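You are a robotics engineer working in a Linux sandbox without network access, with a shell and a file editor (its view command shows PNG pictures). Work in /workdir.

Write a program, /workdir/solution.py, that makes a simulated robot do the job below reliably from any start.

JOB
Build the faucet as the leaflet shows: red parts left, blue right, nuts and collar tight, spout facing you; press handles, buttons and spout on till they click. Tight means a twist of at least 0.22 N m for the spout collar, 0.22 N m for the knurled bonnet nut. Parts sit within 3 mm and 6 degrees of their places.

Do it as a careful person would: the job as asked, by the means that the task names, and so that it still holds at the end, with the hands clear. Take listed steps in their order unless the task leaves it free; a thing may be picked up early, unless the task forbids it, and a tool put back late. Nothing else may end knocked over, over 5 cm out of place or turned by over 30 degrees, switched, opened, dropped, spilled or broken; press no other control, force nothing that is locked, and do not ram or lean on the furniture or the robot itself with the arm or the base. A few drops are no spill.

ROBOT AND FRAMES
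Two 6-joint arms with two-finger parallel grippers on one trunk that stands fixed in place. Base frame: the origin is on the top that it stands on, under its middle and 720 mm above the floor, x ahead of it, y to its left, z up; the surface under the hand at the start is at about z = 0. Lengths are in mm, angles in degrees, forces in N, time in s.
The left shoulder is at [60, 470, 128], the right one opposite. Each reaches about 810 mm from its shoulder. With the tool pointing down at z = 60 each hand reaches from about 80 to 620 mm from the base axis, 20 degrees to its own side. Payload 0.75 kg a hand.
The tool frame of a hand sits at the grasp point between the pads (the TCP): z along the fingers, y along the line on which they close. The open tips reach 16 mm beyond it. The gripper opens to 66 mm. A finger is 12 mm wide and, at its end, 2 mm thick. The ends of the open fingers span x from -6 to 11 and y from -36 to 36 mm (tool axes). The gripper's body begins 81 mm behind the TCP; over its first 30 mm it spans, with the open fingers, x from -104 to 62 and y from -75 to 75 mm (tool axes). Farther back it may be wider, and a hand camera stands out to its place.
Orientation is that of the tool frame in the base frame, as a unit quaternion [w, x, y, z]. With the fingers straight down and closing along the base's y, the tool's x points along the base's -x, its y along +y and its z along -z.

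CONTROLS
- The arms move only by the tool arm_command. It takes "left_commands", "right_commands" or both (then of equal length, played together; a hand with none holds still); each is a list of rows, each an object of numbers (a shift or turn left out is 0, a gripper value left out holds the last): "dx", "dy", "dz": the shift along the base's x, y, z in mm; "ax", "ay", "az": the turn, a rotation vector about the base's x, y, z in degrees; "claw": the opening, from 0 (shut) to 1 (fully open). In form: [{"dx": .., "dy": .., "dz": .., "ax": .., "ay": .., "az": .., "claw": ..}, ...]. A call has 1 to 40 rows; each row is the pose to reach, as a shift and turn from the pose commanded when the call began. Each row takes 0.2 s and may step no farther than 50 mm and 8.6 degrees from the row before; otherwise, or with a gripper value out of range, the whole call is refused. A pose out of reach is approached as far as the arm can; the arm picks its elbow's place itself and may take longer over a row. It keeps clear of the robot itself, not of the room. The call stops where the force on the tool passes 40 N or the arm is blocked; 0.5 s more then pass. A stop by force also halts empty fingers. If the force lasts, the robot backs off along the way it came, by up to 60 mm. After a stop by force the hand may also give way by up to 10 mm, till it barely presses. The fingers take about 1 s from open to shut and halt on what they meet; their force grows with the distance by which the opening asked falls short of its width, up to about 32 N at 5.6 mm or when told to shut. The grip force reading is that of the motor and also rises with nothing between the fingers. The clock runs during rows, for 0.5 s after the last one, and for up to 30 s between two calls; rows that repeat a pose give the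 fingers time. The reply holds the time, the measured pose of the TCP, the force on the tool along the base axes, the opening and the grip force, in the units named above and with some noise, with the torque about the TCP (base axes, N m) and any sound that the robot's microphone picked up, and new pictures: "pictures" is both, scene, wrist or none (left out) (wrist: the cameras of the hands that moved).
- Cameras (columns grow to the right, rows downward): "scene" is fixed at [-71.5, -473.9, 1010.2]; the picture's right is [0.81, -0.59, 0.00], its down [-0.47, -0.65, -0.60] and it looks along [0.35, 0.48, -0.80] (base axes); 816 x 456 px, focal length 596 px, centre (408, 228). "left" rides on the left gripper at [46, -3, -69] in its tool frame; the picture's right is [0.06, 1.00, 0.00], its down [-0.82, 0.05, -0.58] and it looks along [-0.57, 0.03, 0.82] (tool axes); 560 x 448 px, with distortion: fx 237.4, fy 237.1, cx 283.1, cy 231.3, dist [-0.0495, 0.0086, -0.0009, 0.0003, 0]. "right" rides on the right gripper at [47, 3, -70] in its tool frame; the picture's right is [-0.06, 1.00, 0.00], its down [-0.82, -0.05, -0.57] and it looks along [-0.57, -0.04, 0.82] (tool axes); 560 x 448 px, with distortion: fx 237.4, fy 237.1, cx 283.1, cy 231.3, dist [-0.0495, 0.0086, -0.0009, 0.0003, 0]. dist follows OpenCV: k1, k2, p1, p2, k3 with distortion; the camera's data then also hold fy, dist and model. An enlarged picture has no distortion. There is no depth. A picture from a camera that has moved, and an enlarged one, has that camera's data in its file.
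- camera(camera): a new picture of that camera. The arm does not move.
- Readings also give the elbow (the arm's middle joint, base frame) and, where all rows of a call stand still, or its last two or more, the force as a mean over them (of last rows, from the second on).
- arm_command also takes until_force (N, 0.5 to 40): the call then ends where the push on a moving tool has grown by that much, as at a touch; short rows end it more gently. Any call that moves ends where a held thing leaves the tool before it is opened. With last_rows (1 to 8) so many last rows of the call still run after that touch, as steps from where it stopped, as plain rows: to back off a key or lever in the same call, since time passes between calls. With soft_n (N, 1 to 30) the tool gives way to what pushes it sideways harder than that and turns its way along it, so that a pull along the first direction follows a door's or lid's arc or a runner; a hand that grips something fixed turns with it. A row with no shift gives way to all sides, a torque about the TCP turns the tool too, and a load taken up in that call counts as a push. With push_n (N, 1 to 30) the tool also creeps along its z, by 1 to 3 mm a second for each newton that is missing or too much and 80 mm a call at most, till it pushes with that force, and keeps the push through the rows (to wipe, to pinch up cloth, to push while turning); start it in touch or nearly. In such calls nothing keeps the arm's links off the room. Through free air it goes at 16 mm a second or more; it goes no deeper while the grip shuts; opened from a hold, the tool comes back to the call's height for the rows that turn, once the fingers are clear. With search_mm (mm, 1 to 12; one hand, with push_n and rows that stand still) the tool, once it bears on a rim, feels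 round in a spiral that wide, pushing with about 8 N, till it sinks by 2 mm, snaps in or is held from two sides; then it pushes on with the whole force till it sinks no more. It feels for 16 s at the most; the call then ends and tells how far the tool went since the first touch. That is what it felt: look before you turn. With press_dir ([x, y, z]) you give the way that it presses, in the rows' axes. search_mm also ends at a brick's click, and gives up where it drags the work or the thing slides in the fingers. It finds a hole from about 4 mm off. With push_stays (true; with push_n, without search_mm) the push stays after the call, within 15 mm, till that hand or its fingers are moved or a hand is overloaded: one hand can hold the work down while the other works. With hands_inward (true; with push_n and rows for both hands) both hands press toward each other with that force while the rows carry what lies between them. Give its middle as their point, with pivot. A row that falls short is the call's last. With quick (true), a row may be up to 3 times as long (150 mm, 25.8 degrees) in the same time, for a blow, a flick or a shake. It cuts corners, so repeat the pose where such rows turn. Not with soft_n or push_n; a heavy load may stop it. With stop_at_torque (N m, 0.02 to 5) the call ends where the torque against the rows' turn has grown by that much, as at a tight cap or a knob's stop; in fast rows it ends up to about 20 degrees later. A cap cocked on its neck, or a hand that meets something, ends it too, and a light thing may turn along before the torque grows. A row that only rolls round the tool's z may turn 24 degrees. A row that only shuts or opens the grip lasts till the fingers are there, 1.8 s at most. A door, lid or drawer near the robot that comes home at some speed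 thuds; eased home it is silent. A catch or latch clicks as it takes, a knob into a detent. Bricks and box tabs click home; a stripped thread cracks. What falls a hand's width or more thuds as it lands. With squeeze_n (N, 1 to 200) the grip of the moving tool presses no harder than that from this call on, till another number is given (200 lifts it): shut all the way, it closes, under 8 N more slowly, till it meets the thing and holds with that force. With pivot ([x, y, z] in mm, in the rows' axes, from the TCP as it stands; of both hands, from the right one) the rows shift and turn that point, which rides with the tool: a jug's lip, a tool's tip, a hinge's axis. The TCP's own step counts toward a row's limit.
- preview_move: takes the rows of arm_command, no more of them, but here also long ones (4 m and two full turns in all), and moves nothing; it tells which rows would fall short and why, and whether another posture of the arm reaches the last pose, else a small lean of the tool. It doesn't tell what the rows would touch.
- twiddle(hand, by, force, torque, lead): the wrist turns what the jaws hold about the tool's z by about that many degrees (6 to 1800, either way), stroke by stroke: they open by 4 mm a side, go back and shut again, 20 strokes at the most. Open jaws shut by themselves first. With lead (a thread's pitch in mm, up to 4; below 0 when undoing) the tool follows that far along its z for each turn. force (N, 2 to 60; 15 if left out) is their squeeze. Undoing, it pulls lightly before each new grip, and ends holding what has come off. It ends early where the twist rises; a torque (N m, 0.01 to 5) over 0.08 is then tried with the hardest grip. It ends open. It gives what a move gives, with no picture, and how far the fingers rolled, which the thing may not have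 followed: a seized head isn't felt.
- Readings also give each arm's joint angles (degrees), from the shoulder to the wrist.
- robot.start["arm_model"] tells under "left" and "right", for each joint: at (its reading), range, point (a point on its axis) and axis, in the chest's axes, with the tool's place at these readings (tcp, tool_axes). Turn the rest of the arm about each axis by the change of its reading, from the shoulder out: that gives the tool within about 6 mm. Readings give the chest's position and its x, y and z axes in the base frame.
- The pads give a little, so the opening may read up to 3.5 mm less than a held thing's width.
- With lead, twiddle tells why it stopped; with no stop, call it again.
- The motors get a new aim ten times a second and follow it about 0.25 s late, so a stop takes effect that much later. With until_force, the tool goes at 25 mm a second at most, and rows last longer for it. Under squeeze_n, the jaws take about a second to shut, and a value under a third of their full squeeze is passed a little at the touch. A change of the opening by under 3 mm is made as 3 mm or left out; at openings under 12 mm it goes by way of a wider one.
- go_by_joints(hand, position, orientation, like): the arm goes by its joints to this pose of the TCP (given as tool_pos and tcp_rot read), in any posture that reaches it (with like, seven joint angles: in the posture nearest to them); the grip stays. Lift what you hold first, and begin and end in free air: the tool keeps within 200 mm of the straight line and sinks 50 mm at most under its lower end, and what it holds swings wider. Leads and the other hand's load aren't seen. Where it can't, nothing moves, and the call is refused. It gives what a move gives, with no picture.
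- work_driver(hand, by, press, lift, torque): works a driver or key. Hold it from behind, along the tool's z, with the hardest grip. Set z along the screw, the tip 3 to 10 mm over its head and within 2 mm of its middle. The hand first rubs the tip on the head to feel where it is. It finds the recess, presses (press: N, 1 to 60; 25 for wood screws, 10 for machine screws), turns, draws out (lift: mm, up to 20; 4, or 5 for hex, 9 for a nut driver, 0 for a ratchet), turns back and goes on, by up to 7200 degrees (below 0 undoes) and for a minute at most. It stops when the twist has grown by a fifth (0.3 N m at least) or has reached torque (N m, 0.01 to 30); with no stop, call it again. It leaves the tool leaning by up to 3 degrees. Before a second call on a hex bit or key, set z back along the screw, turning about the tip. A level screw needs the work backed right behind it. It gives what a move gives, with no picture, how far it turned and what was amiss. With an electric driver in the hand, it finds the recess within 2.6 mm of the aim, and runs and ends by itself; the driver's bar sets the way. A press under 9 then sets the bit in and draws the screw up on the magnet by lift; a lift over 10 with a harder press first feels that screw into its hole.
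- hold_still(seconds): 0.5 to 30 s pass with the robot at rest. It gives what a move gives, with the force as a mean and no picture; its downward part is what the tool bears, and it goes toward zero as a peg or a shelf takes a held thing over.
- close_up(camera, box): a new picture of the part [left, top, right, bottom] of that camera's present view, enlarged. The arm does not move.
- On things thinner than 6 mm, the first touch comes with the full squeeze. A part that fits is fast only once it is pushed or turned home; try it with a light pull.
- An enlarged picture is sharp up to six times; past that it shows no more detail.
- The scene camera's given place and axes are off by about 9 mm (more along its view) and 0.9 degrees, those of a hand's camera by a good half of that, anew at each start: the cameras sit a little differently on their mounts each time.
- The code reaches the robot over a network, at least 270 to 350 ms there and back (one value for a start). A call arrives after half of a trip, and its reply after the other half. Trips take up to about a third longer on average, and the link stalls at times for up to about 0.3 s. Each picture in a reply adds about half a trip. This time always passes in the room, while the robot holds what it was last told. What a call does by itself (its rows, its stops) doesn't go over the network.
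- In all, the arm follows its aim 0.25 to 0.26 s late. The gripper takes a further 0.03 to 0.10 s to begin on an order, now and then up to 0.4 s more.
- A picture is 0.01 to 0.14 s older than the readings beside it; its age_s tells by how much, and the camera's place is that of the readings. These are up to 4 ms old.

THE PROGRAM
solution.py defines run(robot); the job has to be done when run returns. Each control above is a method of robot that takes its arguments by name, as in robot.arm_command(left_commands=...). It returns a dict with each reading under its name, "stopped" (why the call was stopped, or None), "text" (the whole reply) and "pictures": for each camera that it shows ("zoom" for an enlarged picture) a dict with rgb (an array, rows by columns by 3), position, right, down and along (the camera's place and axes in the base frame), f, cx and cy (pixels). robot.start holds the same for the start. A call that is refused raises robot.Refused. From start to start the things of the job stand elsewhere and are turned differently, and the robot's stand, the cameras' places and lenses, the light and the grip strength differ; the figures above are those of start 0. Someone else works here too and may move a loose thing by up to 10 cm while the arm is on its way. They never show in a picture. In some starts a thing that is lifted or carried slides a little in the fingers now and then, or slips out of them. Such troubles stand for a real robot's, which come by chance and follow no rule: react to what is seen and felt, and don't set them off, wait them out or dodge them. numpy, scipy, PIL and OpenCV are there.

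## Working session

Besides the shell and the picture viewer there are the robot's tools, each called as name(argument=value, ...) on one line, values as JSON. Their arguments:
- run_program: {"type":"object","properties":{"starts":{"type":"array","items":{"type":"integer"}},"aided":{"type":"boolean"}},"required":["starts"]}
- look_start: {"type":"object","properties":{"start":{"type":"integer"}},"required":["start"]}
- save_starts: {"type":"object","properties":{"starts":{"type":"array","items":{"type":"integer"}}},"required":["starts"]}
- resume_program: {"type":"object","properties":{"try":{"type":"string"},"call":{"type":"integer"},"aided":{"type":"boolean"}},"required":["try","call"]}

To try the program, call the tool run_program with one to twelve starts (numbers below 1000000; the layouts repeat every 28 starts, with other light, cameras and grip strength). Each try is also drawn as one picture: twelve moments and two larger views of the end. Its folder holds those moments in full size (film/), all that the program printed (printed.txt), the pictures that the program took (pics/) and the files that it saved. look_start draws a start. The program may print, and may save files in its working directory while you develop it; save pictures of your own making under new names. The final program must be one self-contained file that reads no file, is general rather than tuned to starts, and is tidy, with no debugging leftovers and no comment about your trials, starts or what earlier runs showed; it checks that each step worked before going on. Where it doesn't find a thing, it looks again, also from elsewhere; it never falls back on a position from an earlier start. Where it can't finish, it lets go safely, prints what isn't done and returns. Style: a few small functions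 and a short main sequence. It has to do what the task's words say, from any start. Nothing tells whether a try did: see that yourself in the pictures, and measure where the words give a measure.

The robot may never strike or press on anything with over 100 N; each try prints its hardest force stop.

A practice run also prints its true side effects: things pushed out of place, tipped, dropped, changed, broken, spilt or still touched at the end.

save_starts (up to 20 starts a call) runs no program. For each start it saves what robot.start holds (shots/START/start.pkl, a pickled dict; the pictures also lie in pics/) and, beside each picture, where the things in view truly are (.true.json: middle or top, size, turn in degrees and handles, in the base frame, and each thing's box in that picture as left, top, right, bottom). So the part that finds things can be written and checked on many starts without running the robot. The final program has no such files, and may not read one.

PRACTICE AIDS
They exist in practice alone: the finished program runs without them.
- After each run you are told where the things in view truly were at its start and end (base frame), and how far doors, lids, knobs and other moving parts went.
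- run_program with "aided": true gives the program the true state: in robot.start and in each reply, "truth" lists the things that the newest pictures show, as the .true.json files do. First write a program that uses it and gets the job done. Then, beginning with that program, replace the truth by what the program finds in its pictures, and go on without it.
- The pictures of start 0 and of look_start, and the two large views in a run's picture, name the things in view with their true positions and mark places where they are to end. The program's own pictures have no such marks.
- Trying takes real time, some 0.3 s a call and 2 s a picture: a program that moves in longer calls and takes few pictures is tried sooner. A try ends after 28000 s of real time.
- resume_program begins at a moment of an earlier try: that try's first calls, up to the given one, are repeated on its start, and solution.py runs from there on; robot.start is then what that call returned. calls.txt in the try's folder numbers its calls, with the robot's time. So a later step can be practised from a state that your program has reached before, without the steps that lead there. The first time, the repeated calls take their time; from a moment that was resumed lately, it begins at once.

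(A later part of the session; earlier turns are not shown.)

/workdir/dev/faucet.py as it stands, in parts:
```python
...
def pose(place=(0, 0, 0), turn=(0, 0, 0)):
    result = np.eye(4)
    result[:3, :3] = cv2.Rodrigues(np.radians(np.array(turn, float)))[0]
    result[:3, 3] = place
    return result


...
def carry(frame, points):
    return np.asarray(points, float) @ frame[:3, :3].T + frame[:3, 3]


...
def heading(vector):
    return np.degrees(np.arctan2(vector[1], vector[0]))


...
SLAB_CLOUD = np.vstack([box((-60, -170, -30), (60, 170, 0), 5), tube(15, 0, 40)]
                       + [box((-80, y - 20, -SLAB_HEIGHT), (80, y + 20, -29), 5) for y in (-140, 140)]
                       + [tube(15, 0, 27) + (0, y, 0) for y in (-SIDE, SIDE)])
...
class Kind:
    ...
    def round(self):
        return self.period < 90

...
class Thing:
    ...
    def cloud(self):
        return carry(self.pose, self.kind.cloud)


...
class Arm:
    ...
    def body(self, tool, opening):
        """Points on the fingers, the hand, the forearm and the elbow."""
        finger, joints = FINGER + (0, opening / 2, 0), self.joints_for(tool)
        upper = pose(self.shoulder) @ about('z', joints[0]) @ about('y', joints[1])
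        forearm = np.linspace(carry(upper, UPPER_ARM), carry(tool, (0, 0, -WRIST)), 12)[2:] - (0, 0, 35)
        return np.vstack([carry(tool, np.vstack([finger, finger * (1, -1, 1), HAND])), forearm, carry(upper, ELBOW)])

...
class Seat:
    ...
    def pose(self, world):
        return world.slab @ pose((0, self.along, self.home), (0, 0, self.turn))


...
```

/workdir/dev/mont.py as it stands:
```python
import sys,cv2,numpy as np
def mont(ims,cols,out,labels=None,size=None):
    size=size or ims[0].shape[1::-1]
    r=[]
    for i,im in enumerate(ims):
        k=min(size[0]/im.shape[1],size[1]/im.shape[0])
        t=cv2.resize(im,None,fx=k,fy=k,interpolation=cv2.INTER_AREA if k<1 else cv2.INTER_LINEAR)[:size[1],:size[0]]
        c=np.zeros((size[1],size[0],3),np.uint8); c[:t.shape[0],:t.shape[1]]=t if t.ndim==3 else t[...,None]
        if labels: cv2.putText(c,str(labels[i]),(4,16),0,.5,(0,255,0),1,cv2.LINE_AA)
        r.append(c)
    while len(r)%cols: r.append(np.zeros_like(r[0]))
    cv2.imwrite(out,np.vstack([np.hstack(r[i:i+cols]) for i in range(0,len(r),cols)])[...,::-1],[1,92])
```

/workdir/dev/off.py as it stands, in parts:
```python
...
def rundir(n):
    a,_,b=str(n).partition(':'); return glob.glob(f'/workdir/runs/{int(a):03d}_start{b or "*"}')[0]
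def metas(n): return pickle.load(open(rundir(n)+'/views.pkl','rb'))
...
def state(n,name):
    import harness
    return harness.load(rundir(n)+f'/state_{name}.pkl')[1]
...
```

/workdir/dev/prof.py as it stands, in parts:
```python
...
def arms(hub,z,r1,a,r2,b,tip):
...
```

```bash
cd /workdir; ls runs/042_start130 runs/042_start130/film | head -40; dev/lg 042_start130 'DROPPED red cart' 'measure' 4; grep SURVEY runs/042_start130/dbg.txt | cut -c1-600; cat > /tmp/a.py <<'E'
from off import *
w=state('42:130','1')
for t in w.things: print(t.kind.name,t.pose[:3,3].round(),round(heading(t.pose[:,0])))
print(w.slab[:3,3])
M=metas('42:130')
print([(m['i'],m['n'],m['tag']) for m in M if 394<m['n']<430])
for t in [m for m in M if 394<m['n']<430][0]['truth']: print(t['name'],t['centre'],t['yaw'],t['tilt'])
E
dev/py /tmp/a.py
```

```text
runs/042_start130:
calls.txt
dbg.txt
film
film.png
log.pkl
pics
printed.txt
solution.py
state_0.pkl
state_1.pkl
state_surveyed.pkl
v
views.pkl

runs/042_start130/film:
00_0s.png
01_49s.png
02_98s.png
03_149s.png
04_219s.png
05_333s.png
06_413s.png
07_604s.png
08_838s.png
09_1033s.png
10_1240s.png
11_1450s.png
[404] measure v 98 red cartridge [ 6. 6. 0.5 0.3 0.3 21. ] share 0.59 123 moved [ 1.49 -0.26 0.76 0. 0.53 -0.13]
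[408] measure v 99 red cartridge [2. 2. 0.5 0.3 0.3 7. ] share 0.55 113 moved [-1.45 -0.1 -1.35 -0.33 -0.09 0.09]
[412] measure v 100 red cartridge [2. 2. 0.5 0.3 0.3 7. ] share 0.55 114 moved [ 0.24 -0.13 0.14 0.01 -0.04 -0.06]
[413] STOP arm_command stopped in row 6 (right hand): the force on the tool passed its limit at 46 N (the readings are from after the stop); the commanded pose is now the measured one
leaflet [ 517. -247.   -0.] 2
block [ 307. -543.    1.] -16
spout [ 387. -566.   10.] -106
red cartridge [ 335. -432.    0.] 0
blue button [ 152. -568.    0.] 0
blue cartridge [ 196. -378.    0.] 0
handle [ 179. -730.    0.] 36
handle [ 458. -391.    0.] -28
dome [453. -98.   0.] 0
dome [462. 188.   0.] 0
nut [217. 273.   0.] 0
nut [291. 222.   0.] 0
red button [ 391. -302.    0.] 0
deck plate [ 287. -238.   50.] 90
collar [ 287. -239.   62.] 45
[ 287.5  -238.22   50.  ]
[(93, 398, 'red cartridge'), (94, 398, 'red cartridge'), (95, 400, 'scan'), (96, 401, 'id red'), (97, 403, 'id red'), (98, 404, 'red cartridge'), (99, 408, 'red cartridge'), (100, 412, 'red cartridge'), (101, 420, 'id red'), (102, 421, 'red cartridge'), (103, 425, 'red cartridge')]
faucet deck plate [284.0, -241.0, 56.0] -90.0 0
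red valve cartridge [264.0, -427.0, 10.0] 109.0 90
handle dome [452.0, -96.0, 16.0] 48.0 0
blue valve cartridge [192.0, -379.0, 33.0] 49.0 0
handle dome [463.0, 188.0, 16.0] 114.0 0
spout collar [285.0, -240.0, 76.0] 63.0 0
knurled bonnet nut [217.0, 275.0, 10.0] -168.0 0
cross handle [172.0, -729.0, 17.0] -145.0 0
red index button [387.0, -304.0, 9.0] -35.0 0
knurled bonnet nut [292.0, 224.0, 10.0] 170.0 0
cross handle [453.0, -393.0, 17.0] -118.0 0
gooseneck spout [368.0, -622.0, 120.0] -16.0 2
faucet parts block [302.0, -544.0, 20.0] -106.0 0
leaflet [613.0, -249.0, 133.0] -88.0 0
```

```bash
cd /workdir; cat > /tmp/a.py <<'E'
from off import *
ims=[cv2.imread(rundir('42:130')+f'/v/{i}.png')[...,::-1] for i in (95,100)]+[cv2.imread(rundir('42:130')+f'/film/{n}.png')[...,::-1] for n in('09_1033s','10_1240s')]
mont(ims,2,'out/s.jpg',['95','100','a','b'],(700,500))
w=state('42:130','1'); M=metas('42:130'); m=M[100]; arm=w.arms[1]
T=m['tool']; print(T, m['opening'])
for d in (0,20,30,40,53):
    P=arm.body(T@pose((0,0,d)),m['opening']); print(d,[(t.kind.name,round(cKDTree(t.cloud()).query(P)[0].min())) for t in w.things if cKDTree(t.cloud()).query(P)[0].min()<50],round(cKDTree(carry(w.slab,SLAB_CLOUD)).query(P)[0].min()))
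E
dev/py /tmp/a.py
```

```text
[[  -0.94   -0.33   -0.    283.81]
 [  -0.33    0.94   -0.02 -418.31]
 [   0.01   -0.01   -1.     81.09]
 [   0.      0.      0.      1.  ]] 44.0
0 [('red cartridge', 34), ('deck plate', 19)] 15
20 [('block', 43), ('red cartridge', 28), ('deck plate', 9)] 3
30 [('block', 38), ('red cartridge', 25), ('blue cartridge', 48), ('deck plate', 4)] 2
40 [('block', 33), ('red cartridge', 22), ('blue cartridge', 45), ('deck plate', 1)] 1
53 [('block', 26), ('red cartridge', 18), ('blue cartridge', 42), ('deck plate', 2)] 1
```

View /workdir/out/s.jpg

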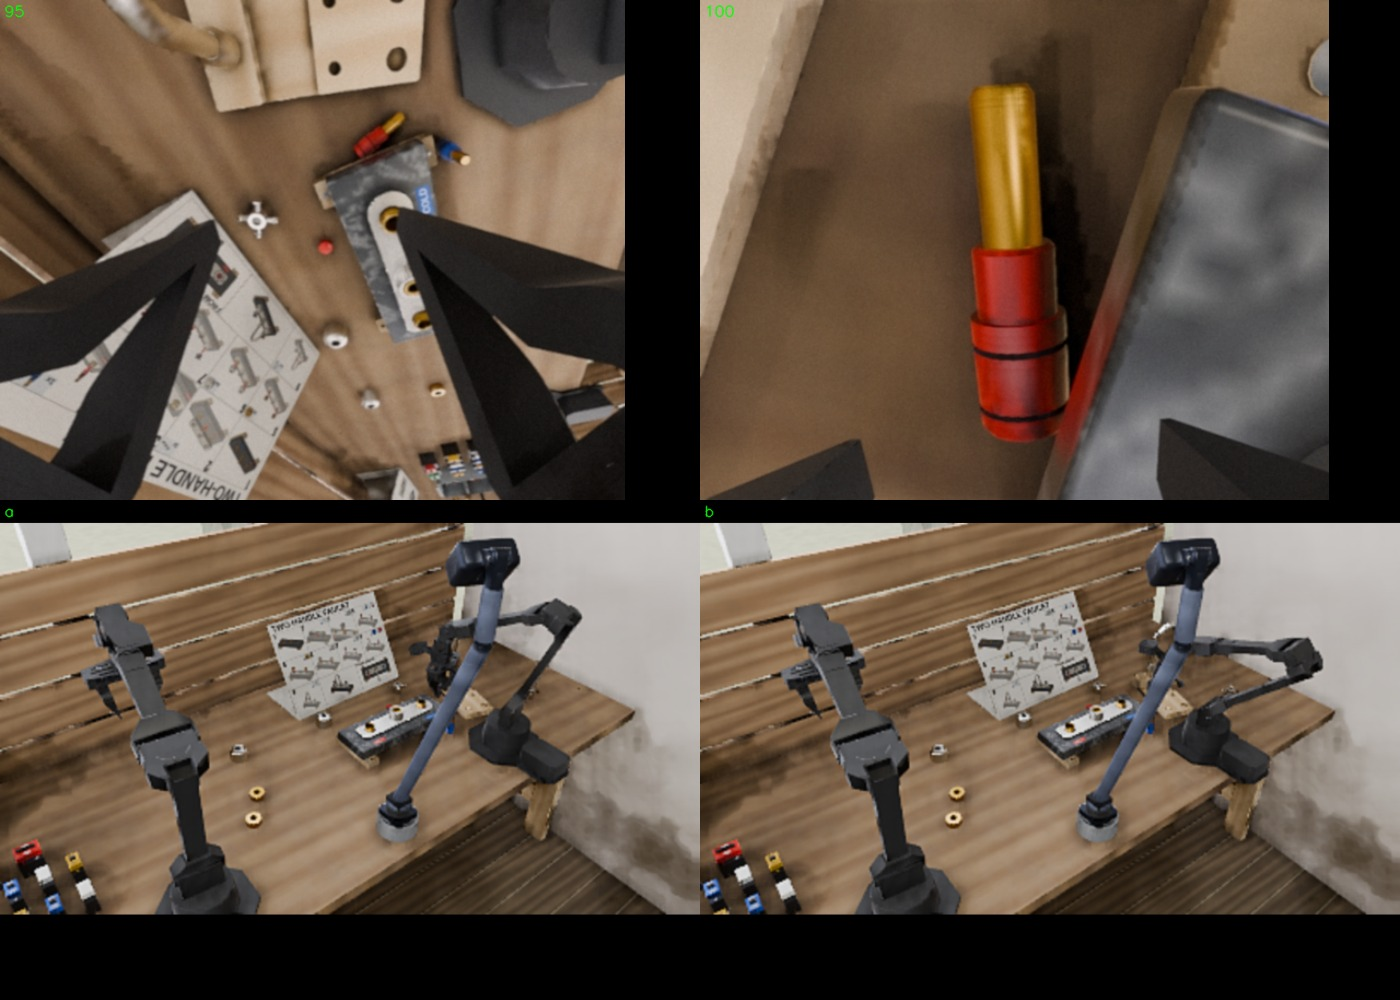

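```bash
cd /workdir; grep -h "PLAN" runs/041_*/dbg.txt runs/038_*/dbg.txt | sed -E 's/^\[[^]]*\] PLAN //; s/\[[^]]*\]//g' | awk '{for(i=1;i<=NF;i++) if($i=="cost") c=$(i+1); print c, $0}' | sort -rn | head -32 | cut -c1-110; grep -h "PLAN" runs/041_*/dbg.txt runs/038_*/dbg.txt | wc -l;  grep -h "PLAN" runs/042_*/dbg.txt | grep -v "tilts [0-9]>0" | sed -E 's/^\[[^]]*\] PLAN //; s/\[[^]]*\]//g' | grep -vE "handle|cartridge" | cut -c1-100; cat dev/plans.py
```

```text
46.3 red button  left True cost 46.3 lean 34  tilts 0>0 8.4s
34.6 red button  right False cost 34.6 lean 102  tilts 90>90 31.2s
33.3 red button  right False cost 33.3 lean 102  tilts 90>90 25.3s
32.0 red button  right False cost 32.0 lean 90  tilts 90>90 26.2s
29.8 red button  right False cost 29.8 lean 90  tilts 90>90 41.3s
27.5 deck plate  left False cost 27.5 lean 0  tilts 1>0 40.0s
27.5 deck plate  left False cost 27.5 lean 0  tilts 0>0 44.4s
21.7 deck plate  left True cost 21.7 lean 0  tilts 0>0 31.8s
19.0 deck plate  left True cost 19.0 lean 0  tilts 0>0 17.9s
18.9 deck plate  left False cost 18.9 lean 12  tilts 0>0 36.3s
18.8 deck plate  right True cost 18.8 lean 0  tilts 1>0 32.2s
18.7 deck plate  right False cost 18.7 lean 0  tilts 0>0 36.8s
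17.9 deck plate  left True cost 17.9 lean 24  tilts 0>0 29.5s
17.4 deck plate  left False cost 17.4 lean 0  tilts 1>0 31.0s
17.2 deck plate  left True cost 17.2 lean 0  tilts 0>0 38.0s
15.9 deck plate  left False cost 15.9 lean 0  tilts 0>0 27.8s
15.4 red button  right True cost 15.4 lean 24  tilts 0>0 17.1s
15.1 red button  right False cost 15.1 lean 12  tilts 0>0 8.0s
14.5 deck plate  right True cost 14.5 lean 0  tilts 1>0 25.6s
14.2 red button  right False cost 14.2 lean 0  tilts 1>0 8.8s
13.3 handle  right False cost 13.3 lean 0  tilts 0>0 5.4s
13.1 red button  right False cost 13.1 lean 90  tilts 90>90 42.7s
13.0 dome  right True cost 13.0 lean 12  tilts 0>0 11.3s
12.9 spout  right False cost 12.9 lean 30  tilts 1>1 0.7s
12.4 handle  right False cost 12.4 lean 12  tilts 0>0 3.6s
12.3 red button  left False cost 12.3 lean 90  tilts 90>90 26.3s
12.1 red button  right False cost 12.1 lean 12  tilts 0>0 6.9s
12.1 deck plate  right True cost 12.1 lean 12  tilts 0>0 26.0s
12.0 spout  left True cost 12.0 lean 64  tilts 1>0 0.6s
12.0 deck plate  left True cost 12.0 lean 12  tilts 0>0 33.2s
11.9 handle  right False cost 11.9 lean 90  tilts 67>67 11.7s
11.9 deck plate  left True cost 11.9 lean 12  tilts 0>0 23.2s
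368
nut  left False cost 6.5 lean 45  tilts 90>0 29.3s
nut  left False cost 5.8 lean 135  tilts 180>90 6.1s
nut  left False cost 6.4 lean 45  tilts 90>0 12.6s
dome  left False cost 15.5 lean 135  tilts 179>90 56.2s
dome  left False cost 11.7 lean 90  tilts 90>90 67.5s
dome  left False cost 5.1 lean 45  tilts 90>0 35.9s
dome  left False cost 5.3 lean 135  tilts 180>90 8.6s
dome  left False cost 6.1 lean 45  tilts 90>0 35.8s
dome  right False cost 16.1 lean 102  tilts 51>90 70.0s
dome  right False cost 21.9 lean 55  tilts 71>0 64.6s
red button  right False cost 24.1 lean 135  tilts 180>90 37.9s
red button  right False cost 30.9 lean 135  tilts 179>90 43.8s
red button  right False cost 34.8 lean 135  tilts 179>90 32.9s
red button  right False cost 40.3 lean 135  tilts 179>90 24.2s
red button  right False cost 43.9 lean 135  tilts 179>90 28.7s
red button  right False cost 4.9 lean 45  tilts 90>0 22.8s
blue button  right False cost 4.8 lean 114  tilts 180>90 3.2s
blue button  right False cost 10.9 lean 90  tilts 90>90 21.0s
blue button  right False cost 4.6 lean 45  tilts 90>0 6.1s
spout  right False cost 6.2 lean 0  tilts 2>2 0.3s
red button  right False cost 11.3 lean 45  tilts 90>0 18.2s
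blue button  right False cost 6.2 lean 135  tilts 179>90 3.3s
blue button  right False cost 11.6 lean 90  tilts 90>90 23.6s
blue button  right False cost 4.6 lean 45  tilts 90>0 10.0s
collar  right False cost 17.8 lean 135  tilts 90>90 42.2s
collar  left False cost 5.3 lean 45  tilts 90>0 19.8s
from off import *
import harness, copy
L=pickle.load(open('out/layouts.pkl','rb')); K={k.name:k for k in vars(F).values() if isinstance(k,Kind)}
def world_of(s):
    w=state(13,'surveyed')
    for a in w.arms: a.error=a.error*0; a.tried=[]
    c,T=L[s]; w.slab=pose((*c,50)); w.things=[Thing(K[n],p) for n,p in T]; w.ceiling=0; w.wall=min(-600,c[1]-700); w.pictures=[]
    for t in w.things:
        if s==12 and t.kind is RED_CARTRIDGE: t.pose=t.kind.resting((220,-464,0),15,90)
        if s==12 and t.kind is RED_BUTTON: t.pose=t.kind.resting((389,-503,0),0,180)
        if s==20 and t.kind is RED_BUTTON: t.pose=t.kind.resting((288,-69,0),94,90)
    return w
if __name__=='__main__':
  for s in map(int,sys.argv[2:]):
    w=world_of(s); out=[]; t0=time.time()
    for seat in SEATS:
        c=[t for t in w.things if t.kind is seat.kind and not t.fitted]
        if sys.argv[1]!='all' and seat.kind.name.split()[-1][:3] not in sys.argv[1]:
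            for t in c[:1]: t.pose=seat.pose(w); t.fitted=True
            continue
        if not c: w.things.append(Thing(seat.kind,seat.pose(w))); w.things[-1].fitted=True; continue
        t=max(c,key=lambda t:t.pose[1,3]*seat.along); o=seat.kind.name.split()[-1][:3]+':'
        for n in range(6):
            lift=seat.entry-seat.home+28
            try: m,direct=plan(w,t,seat.pose(w),lift)
            except Trouble: o+='FAIL'; break
            a,b=m.source@m.grip.tool,m.goal@m.grip.tool
            j3=min(m.arm.joints_for(x)[2] for x in(raised(a,45),raised(b,lift if direct else 0))); berth=min(norm(m.arm.body(x,m.grip.opening)-np.r_[m.arm.shoulder[:2],20],axis=1).min() for x in(a,b))
            o+=f"{m.arm.side[0].upper()}{m.cost:.0f}"+(f"/{180-tilt(m.grip.tool):.0f}" if tilt(m.grip.tool)<179 else '')+('w' if m.grip.width!=t.kind.grip[1] else '')+(f'[j{j3:.0f}]' if j3<55 else '')+(f'[b{berth:.0f}]' if berth<130 else '')+('' if direct else f'>({m.goal[0,3]:.0f},{m.goal[1,3]:.0f},{heading(m.goal[:,0]):.0f},t{tilt(m.goal):.0f})' if t.kind.period>300 or tilt(t.pose)>20 else '>'); t.pose=m.goal
            if direct: break
        t.pose=seat.pose(w); t.fitted=True; out.append(o)
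    print(s,f'x{w.slab[0,3]:.0f} y{w.slab[1,3]:.0f}',' '.join(out),'%.0fs'%(time.time()-t0),flush=True)
```

```bash
cd /workdir; grep -A400 -E "DROPPED dome" runs/042_start119/dbg.txt | grep -E "DROPPED|PLAN|PRINT|IDENT" | cut -c1-250 | head -24; grep -h -B8 "TOOK handle" runs/041_*/dbg.txt | grep -E "PLAN|TOOK" | sed -E 's/^\[[^]]*\]//; s/\[[^]]*\]//g' | awk '/PLAN/{for(i=1;i<=NF;i++) if($i=="lean") l=$(i+1)} /TOOK/{print l, $4}' | sort | uniq -c
```

```text
[568 1351s] DROPPED dome turn 34 [231.63 577.51 119.55] truth ([343.0, 736.0, 16.0], -3.0, 0, [0.0, 32.0])
[568 1351s] PRINT Trying again: dropped on purpose.
[584 1381s]   IDENT v 124 grey [ 566.99 -131.17] -> ('dome', 90, array([ 571., -127.,   17.])) llar0:0.21/7 dome0:0.18/4 ndle0:0.16/6 llar90:0.19/6 dome90:0.75/98 dome180:0.17/5 ndle61:0.36/24 ndle180:0.23/11 42.0s
[584 1381s] PLAN dome [426.95 124.93   0.37] left True cost 3.5 lean 0 [290.18 156.47  62.  ] tilts 1>0 1.7s
[586 1401s]   IDENT v 125 grey [426.95 124.93] -> ('dome', 0, array([427., 125.,   1.])) llar0:0.26/11 dome0:0.48/32 ndle0:0.19/7 llar90:0.22/7 dome90:0.22/8 dome180:0.16/5 ndle61:0.17/6 ndle180:0.18/6 23.6s
[622 1459s] PLAN dome [ 569.53 -128.34   19.08] right False cost 16.1 lean 102 [140.  -16.   24.5] tilts 51>90 70.0s
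[626 1491s]   IDENT v 131 grey [ 569.59 -115.87] -> ('dome', 0, array([ 572., -132.,   12.])) llar0:0.17/4 dome90:0.62/65 ndle0:0.15/5 llar90:0.23/8 dome180:0.16/5 ndle61:0.25/9 ndle180:0.18/6 24.0s
[626 1491s] PRINT Trying again: the dome is not what it seemed.
[626 1491s] PRINT Trying again: there is no way to move the dome.
[626 1491s] PRINT Trying again: there is no way to move the dome.
[626 1491s] PRINT Trying again: there is no way to move the dome.
[626 1491s] PRINT Trying again: there is no way to move the dome.
[626 1491s] PRINT Trying again: there is no way to move the dome.
[626 1491s] PRINT Trying again: there is no way to move the dome.
[626 1491s] PRINT Trying again: there is no way to move the dome.
[626 1491s] PRINT Trying again: there is no way to move the dome.
[626 1491s] PRINT Trying again: there is no way to move the dome.
[626 1491s] PRINT Trying again: there is no way to move the dome.
[626 1491s] PRINT GIVING UP there is no way to move the dome
      2 0 26.2
      1 0 26.3
      1 0 26.5
      1 0 26.6
      1 0 26.7
      1 0 27.1
      1 0 27.2
      1 0 27.3
      3 0 27.4
      1 0 28.0
      6 0 28.1
      4 0 28.2
      2 0 28.3
      1 0 28.4
      1 12 25.7
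      1 12 27.6
      1 12 28.8
```

```bash
cd /workdir; dev/lg 042_start122 'DROPPED red button' 'DROPPED|PLAN|PRINT|STOP|TOOK' 26 | cut -c1-150; cat > /tmp/a.py <<'E'
from off import *
M=metas('42:122'); a=[m['i'] for m in M if m['tag']=='spoutlying']; M2=metas('42:129'); b=[m['i'] for m in M2 if m['tag']=='spoutlying']
c=[m['i'] for m in M if m['tag']=='red button']; print(a,b,c)
ims=[cv2.imread(rundir('42:122')+f'/v/{i}.png')[...,::-1] for i in a[:4]]+[cv2.imread(rundir('42:129')+f'/v/{i}.png')[...,::-1] for i in b[:4]]+[cv2.imread(rundir('42:122')+f'/v/{i}.png')[...,::-1] for i in c[4:12:2]]
mont(ims,4,'out/s.jpg',[str(i) for i in range(len(ims))],(400,320))
E
dev/py /tmp/a.py
```

```text
[914] DROPPED red button turn 26 [ 306.6 -219.57 118.77] truth ([291.0, -235.0, 9.0], -47.0, 180, [0.0, 19.0])
[914] PRINT Trying again: dropped on purpose.
[921] PLAN red button [ 296.92 -235.8 0.02] right False cost 12.3 lean 12 [120. -60. 0.] tilts 0>0 13.7s
[923] PRINT Trying again: the red button is not what it seemed.
[923] PLAN red button [ 297.87 -233.99 18.35] right False cost 24.1 lean 135 [ 326.54 -486.54 10.5 ] tilts 180>90 37.9s
[945] STOP arm_command stopped in row 4 (right hand): the force on the tool passed its limit at 41 N (the readings are from after the stop); the comma
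[945] PRINT Trying again: the hand does not get to the red button.
[949] PLAN red button [ 297.68 -234.16 17.8 ] right False cost 30.9 lean 135 [ 300. -489.25 10.5 ] tilts 179>90 43.8s
[992] STOP arm_command stopped in row 3 (right hand): the force on the tool passed its limit at 41 N (the readings are from after the stop); the comma
[993] STOP arm_command stopped in row 9 (right hand): the force on the tool passed its limit at 40 N (the readings are from after the stop); the comma
[993] PRINT Trying again: the hand does not get to the red button.
[997] PLAN red button [ 297.49 -233.93 17.95] right False cost 34.8 lean 135 [ 300. -470.75 10.5 ] tilts 179>90 32.9s
[1040] STOP arm_command stopped in row 3 (right hand): the force on the tool passed its limit at 40 N (the readings are from after the stop); the comm
[1041] PRINT Trying again: the hand does not get to the red button.
[1045] PLAN red button [ 297.61 -233.61 17.65] right False cost 40.3 lean 135 [ 333.46 -486.54 10.5 ] tilts 179>90 24.2s
[1060] PRINT Trying again: the hand does not get to the red button.
[1064] PLAN red button [ 297.61 -233.8 18.03] right False cost 43.9 lean 135 [ 333.46 -473.46 10.5 ] tilts 179>90 28.7s
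[1074] TOOK red button open 19.4 gf 28.9 F [-5.5 -1. 7.8] [ 18. 9. 142. 79. 46. 41.]
[1087] PLAN red button [ 332.38 -472.88 10.5 ] right False cost 4.9 lean 45 [120. 200. 0.] tilts 90>0 22.8s
[1098] TOOK red button open 19.5 gf 29.4 F [ 1.5 -1.2 1.7] [-18. 27. 107. 19. 90. 17.]
[1113] PLAN red button [119.26 200.46 0. ] left True cost 0.7 lean 0 [291.56 61.42 123. ] tilts 0>0 0.3s
[1125] TOOK red button open 19.2 gf 28.6 F [-0.3 -2.6 4.3] [-77. -1. 133. -1. 50. -3.]
[1139] PLAN blue button [ 155.65 -341.7 0.03] right True cost 2.5 lean 0 [ 291.9 -138.58 123. ] tilts 0>0 0.2s
[1150] TOOK blue button open 19.5 gf 28.8 F [-1.1 -0.7 5.9] [ 53. -23. 155. 1. 50. -37.]
[1157] DROPPED blue button turn 9 [ 151.22 -342.49 61.22] truth None
[1157] PRINT Trying again: dropped on purpose.
[275, 276, 277, 278] [294, 295, 296, 297] [182, 183, 184, 185, 186, 191, 192, 193, 195, 196, 197, 198, 200, 201, 202, 203, 205, 206, 208, 209, 210, 211, 213, 214, 215, 216, 218, 219, 220, 221]
```

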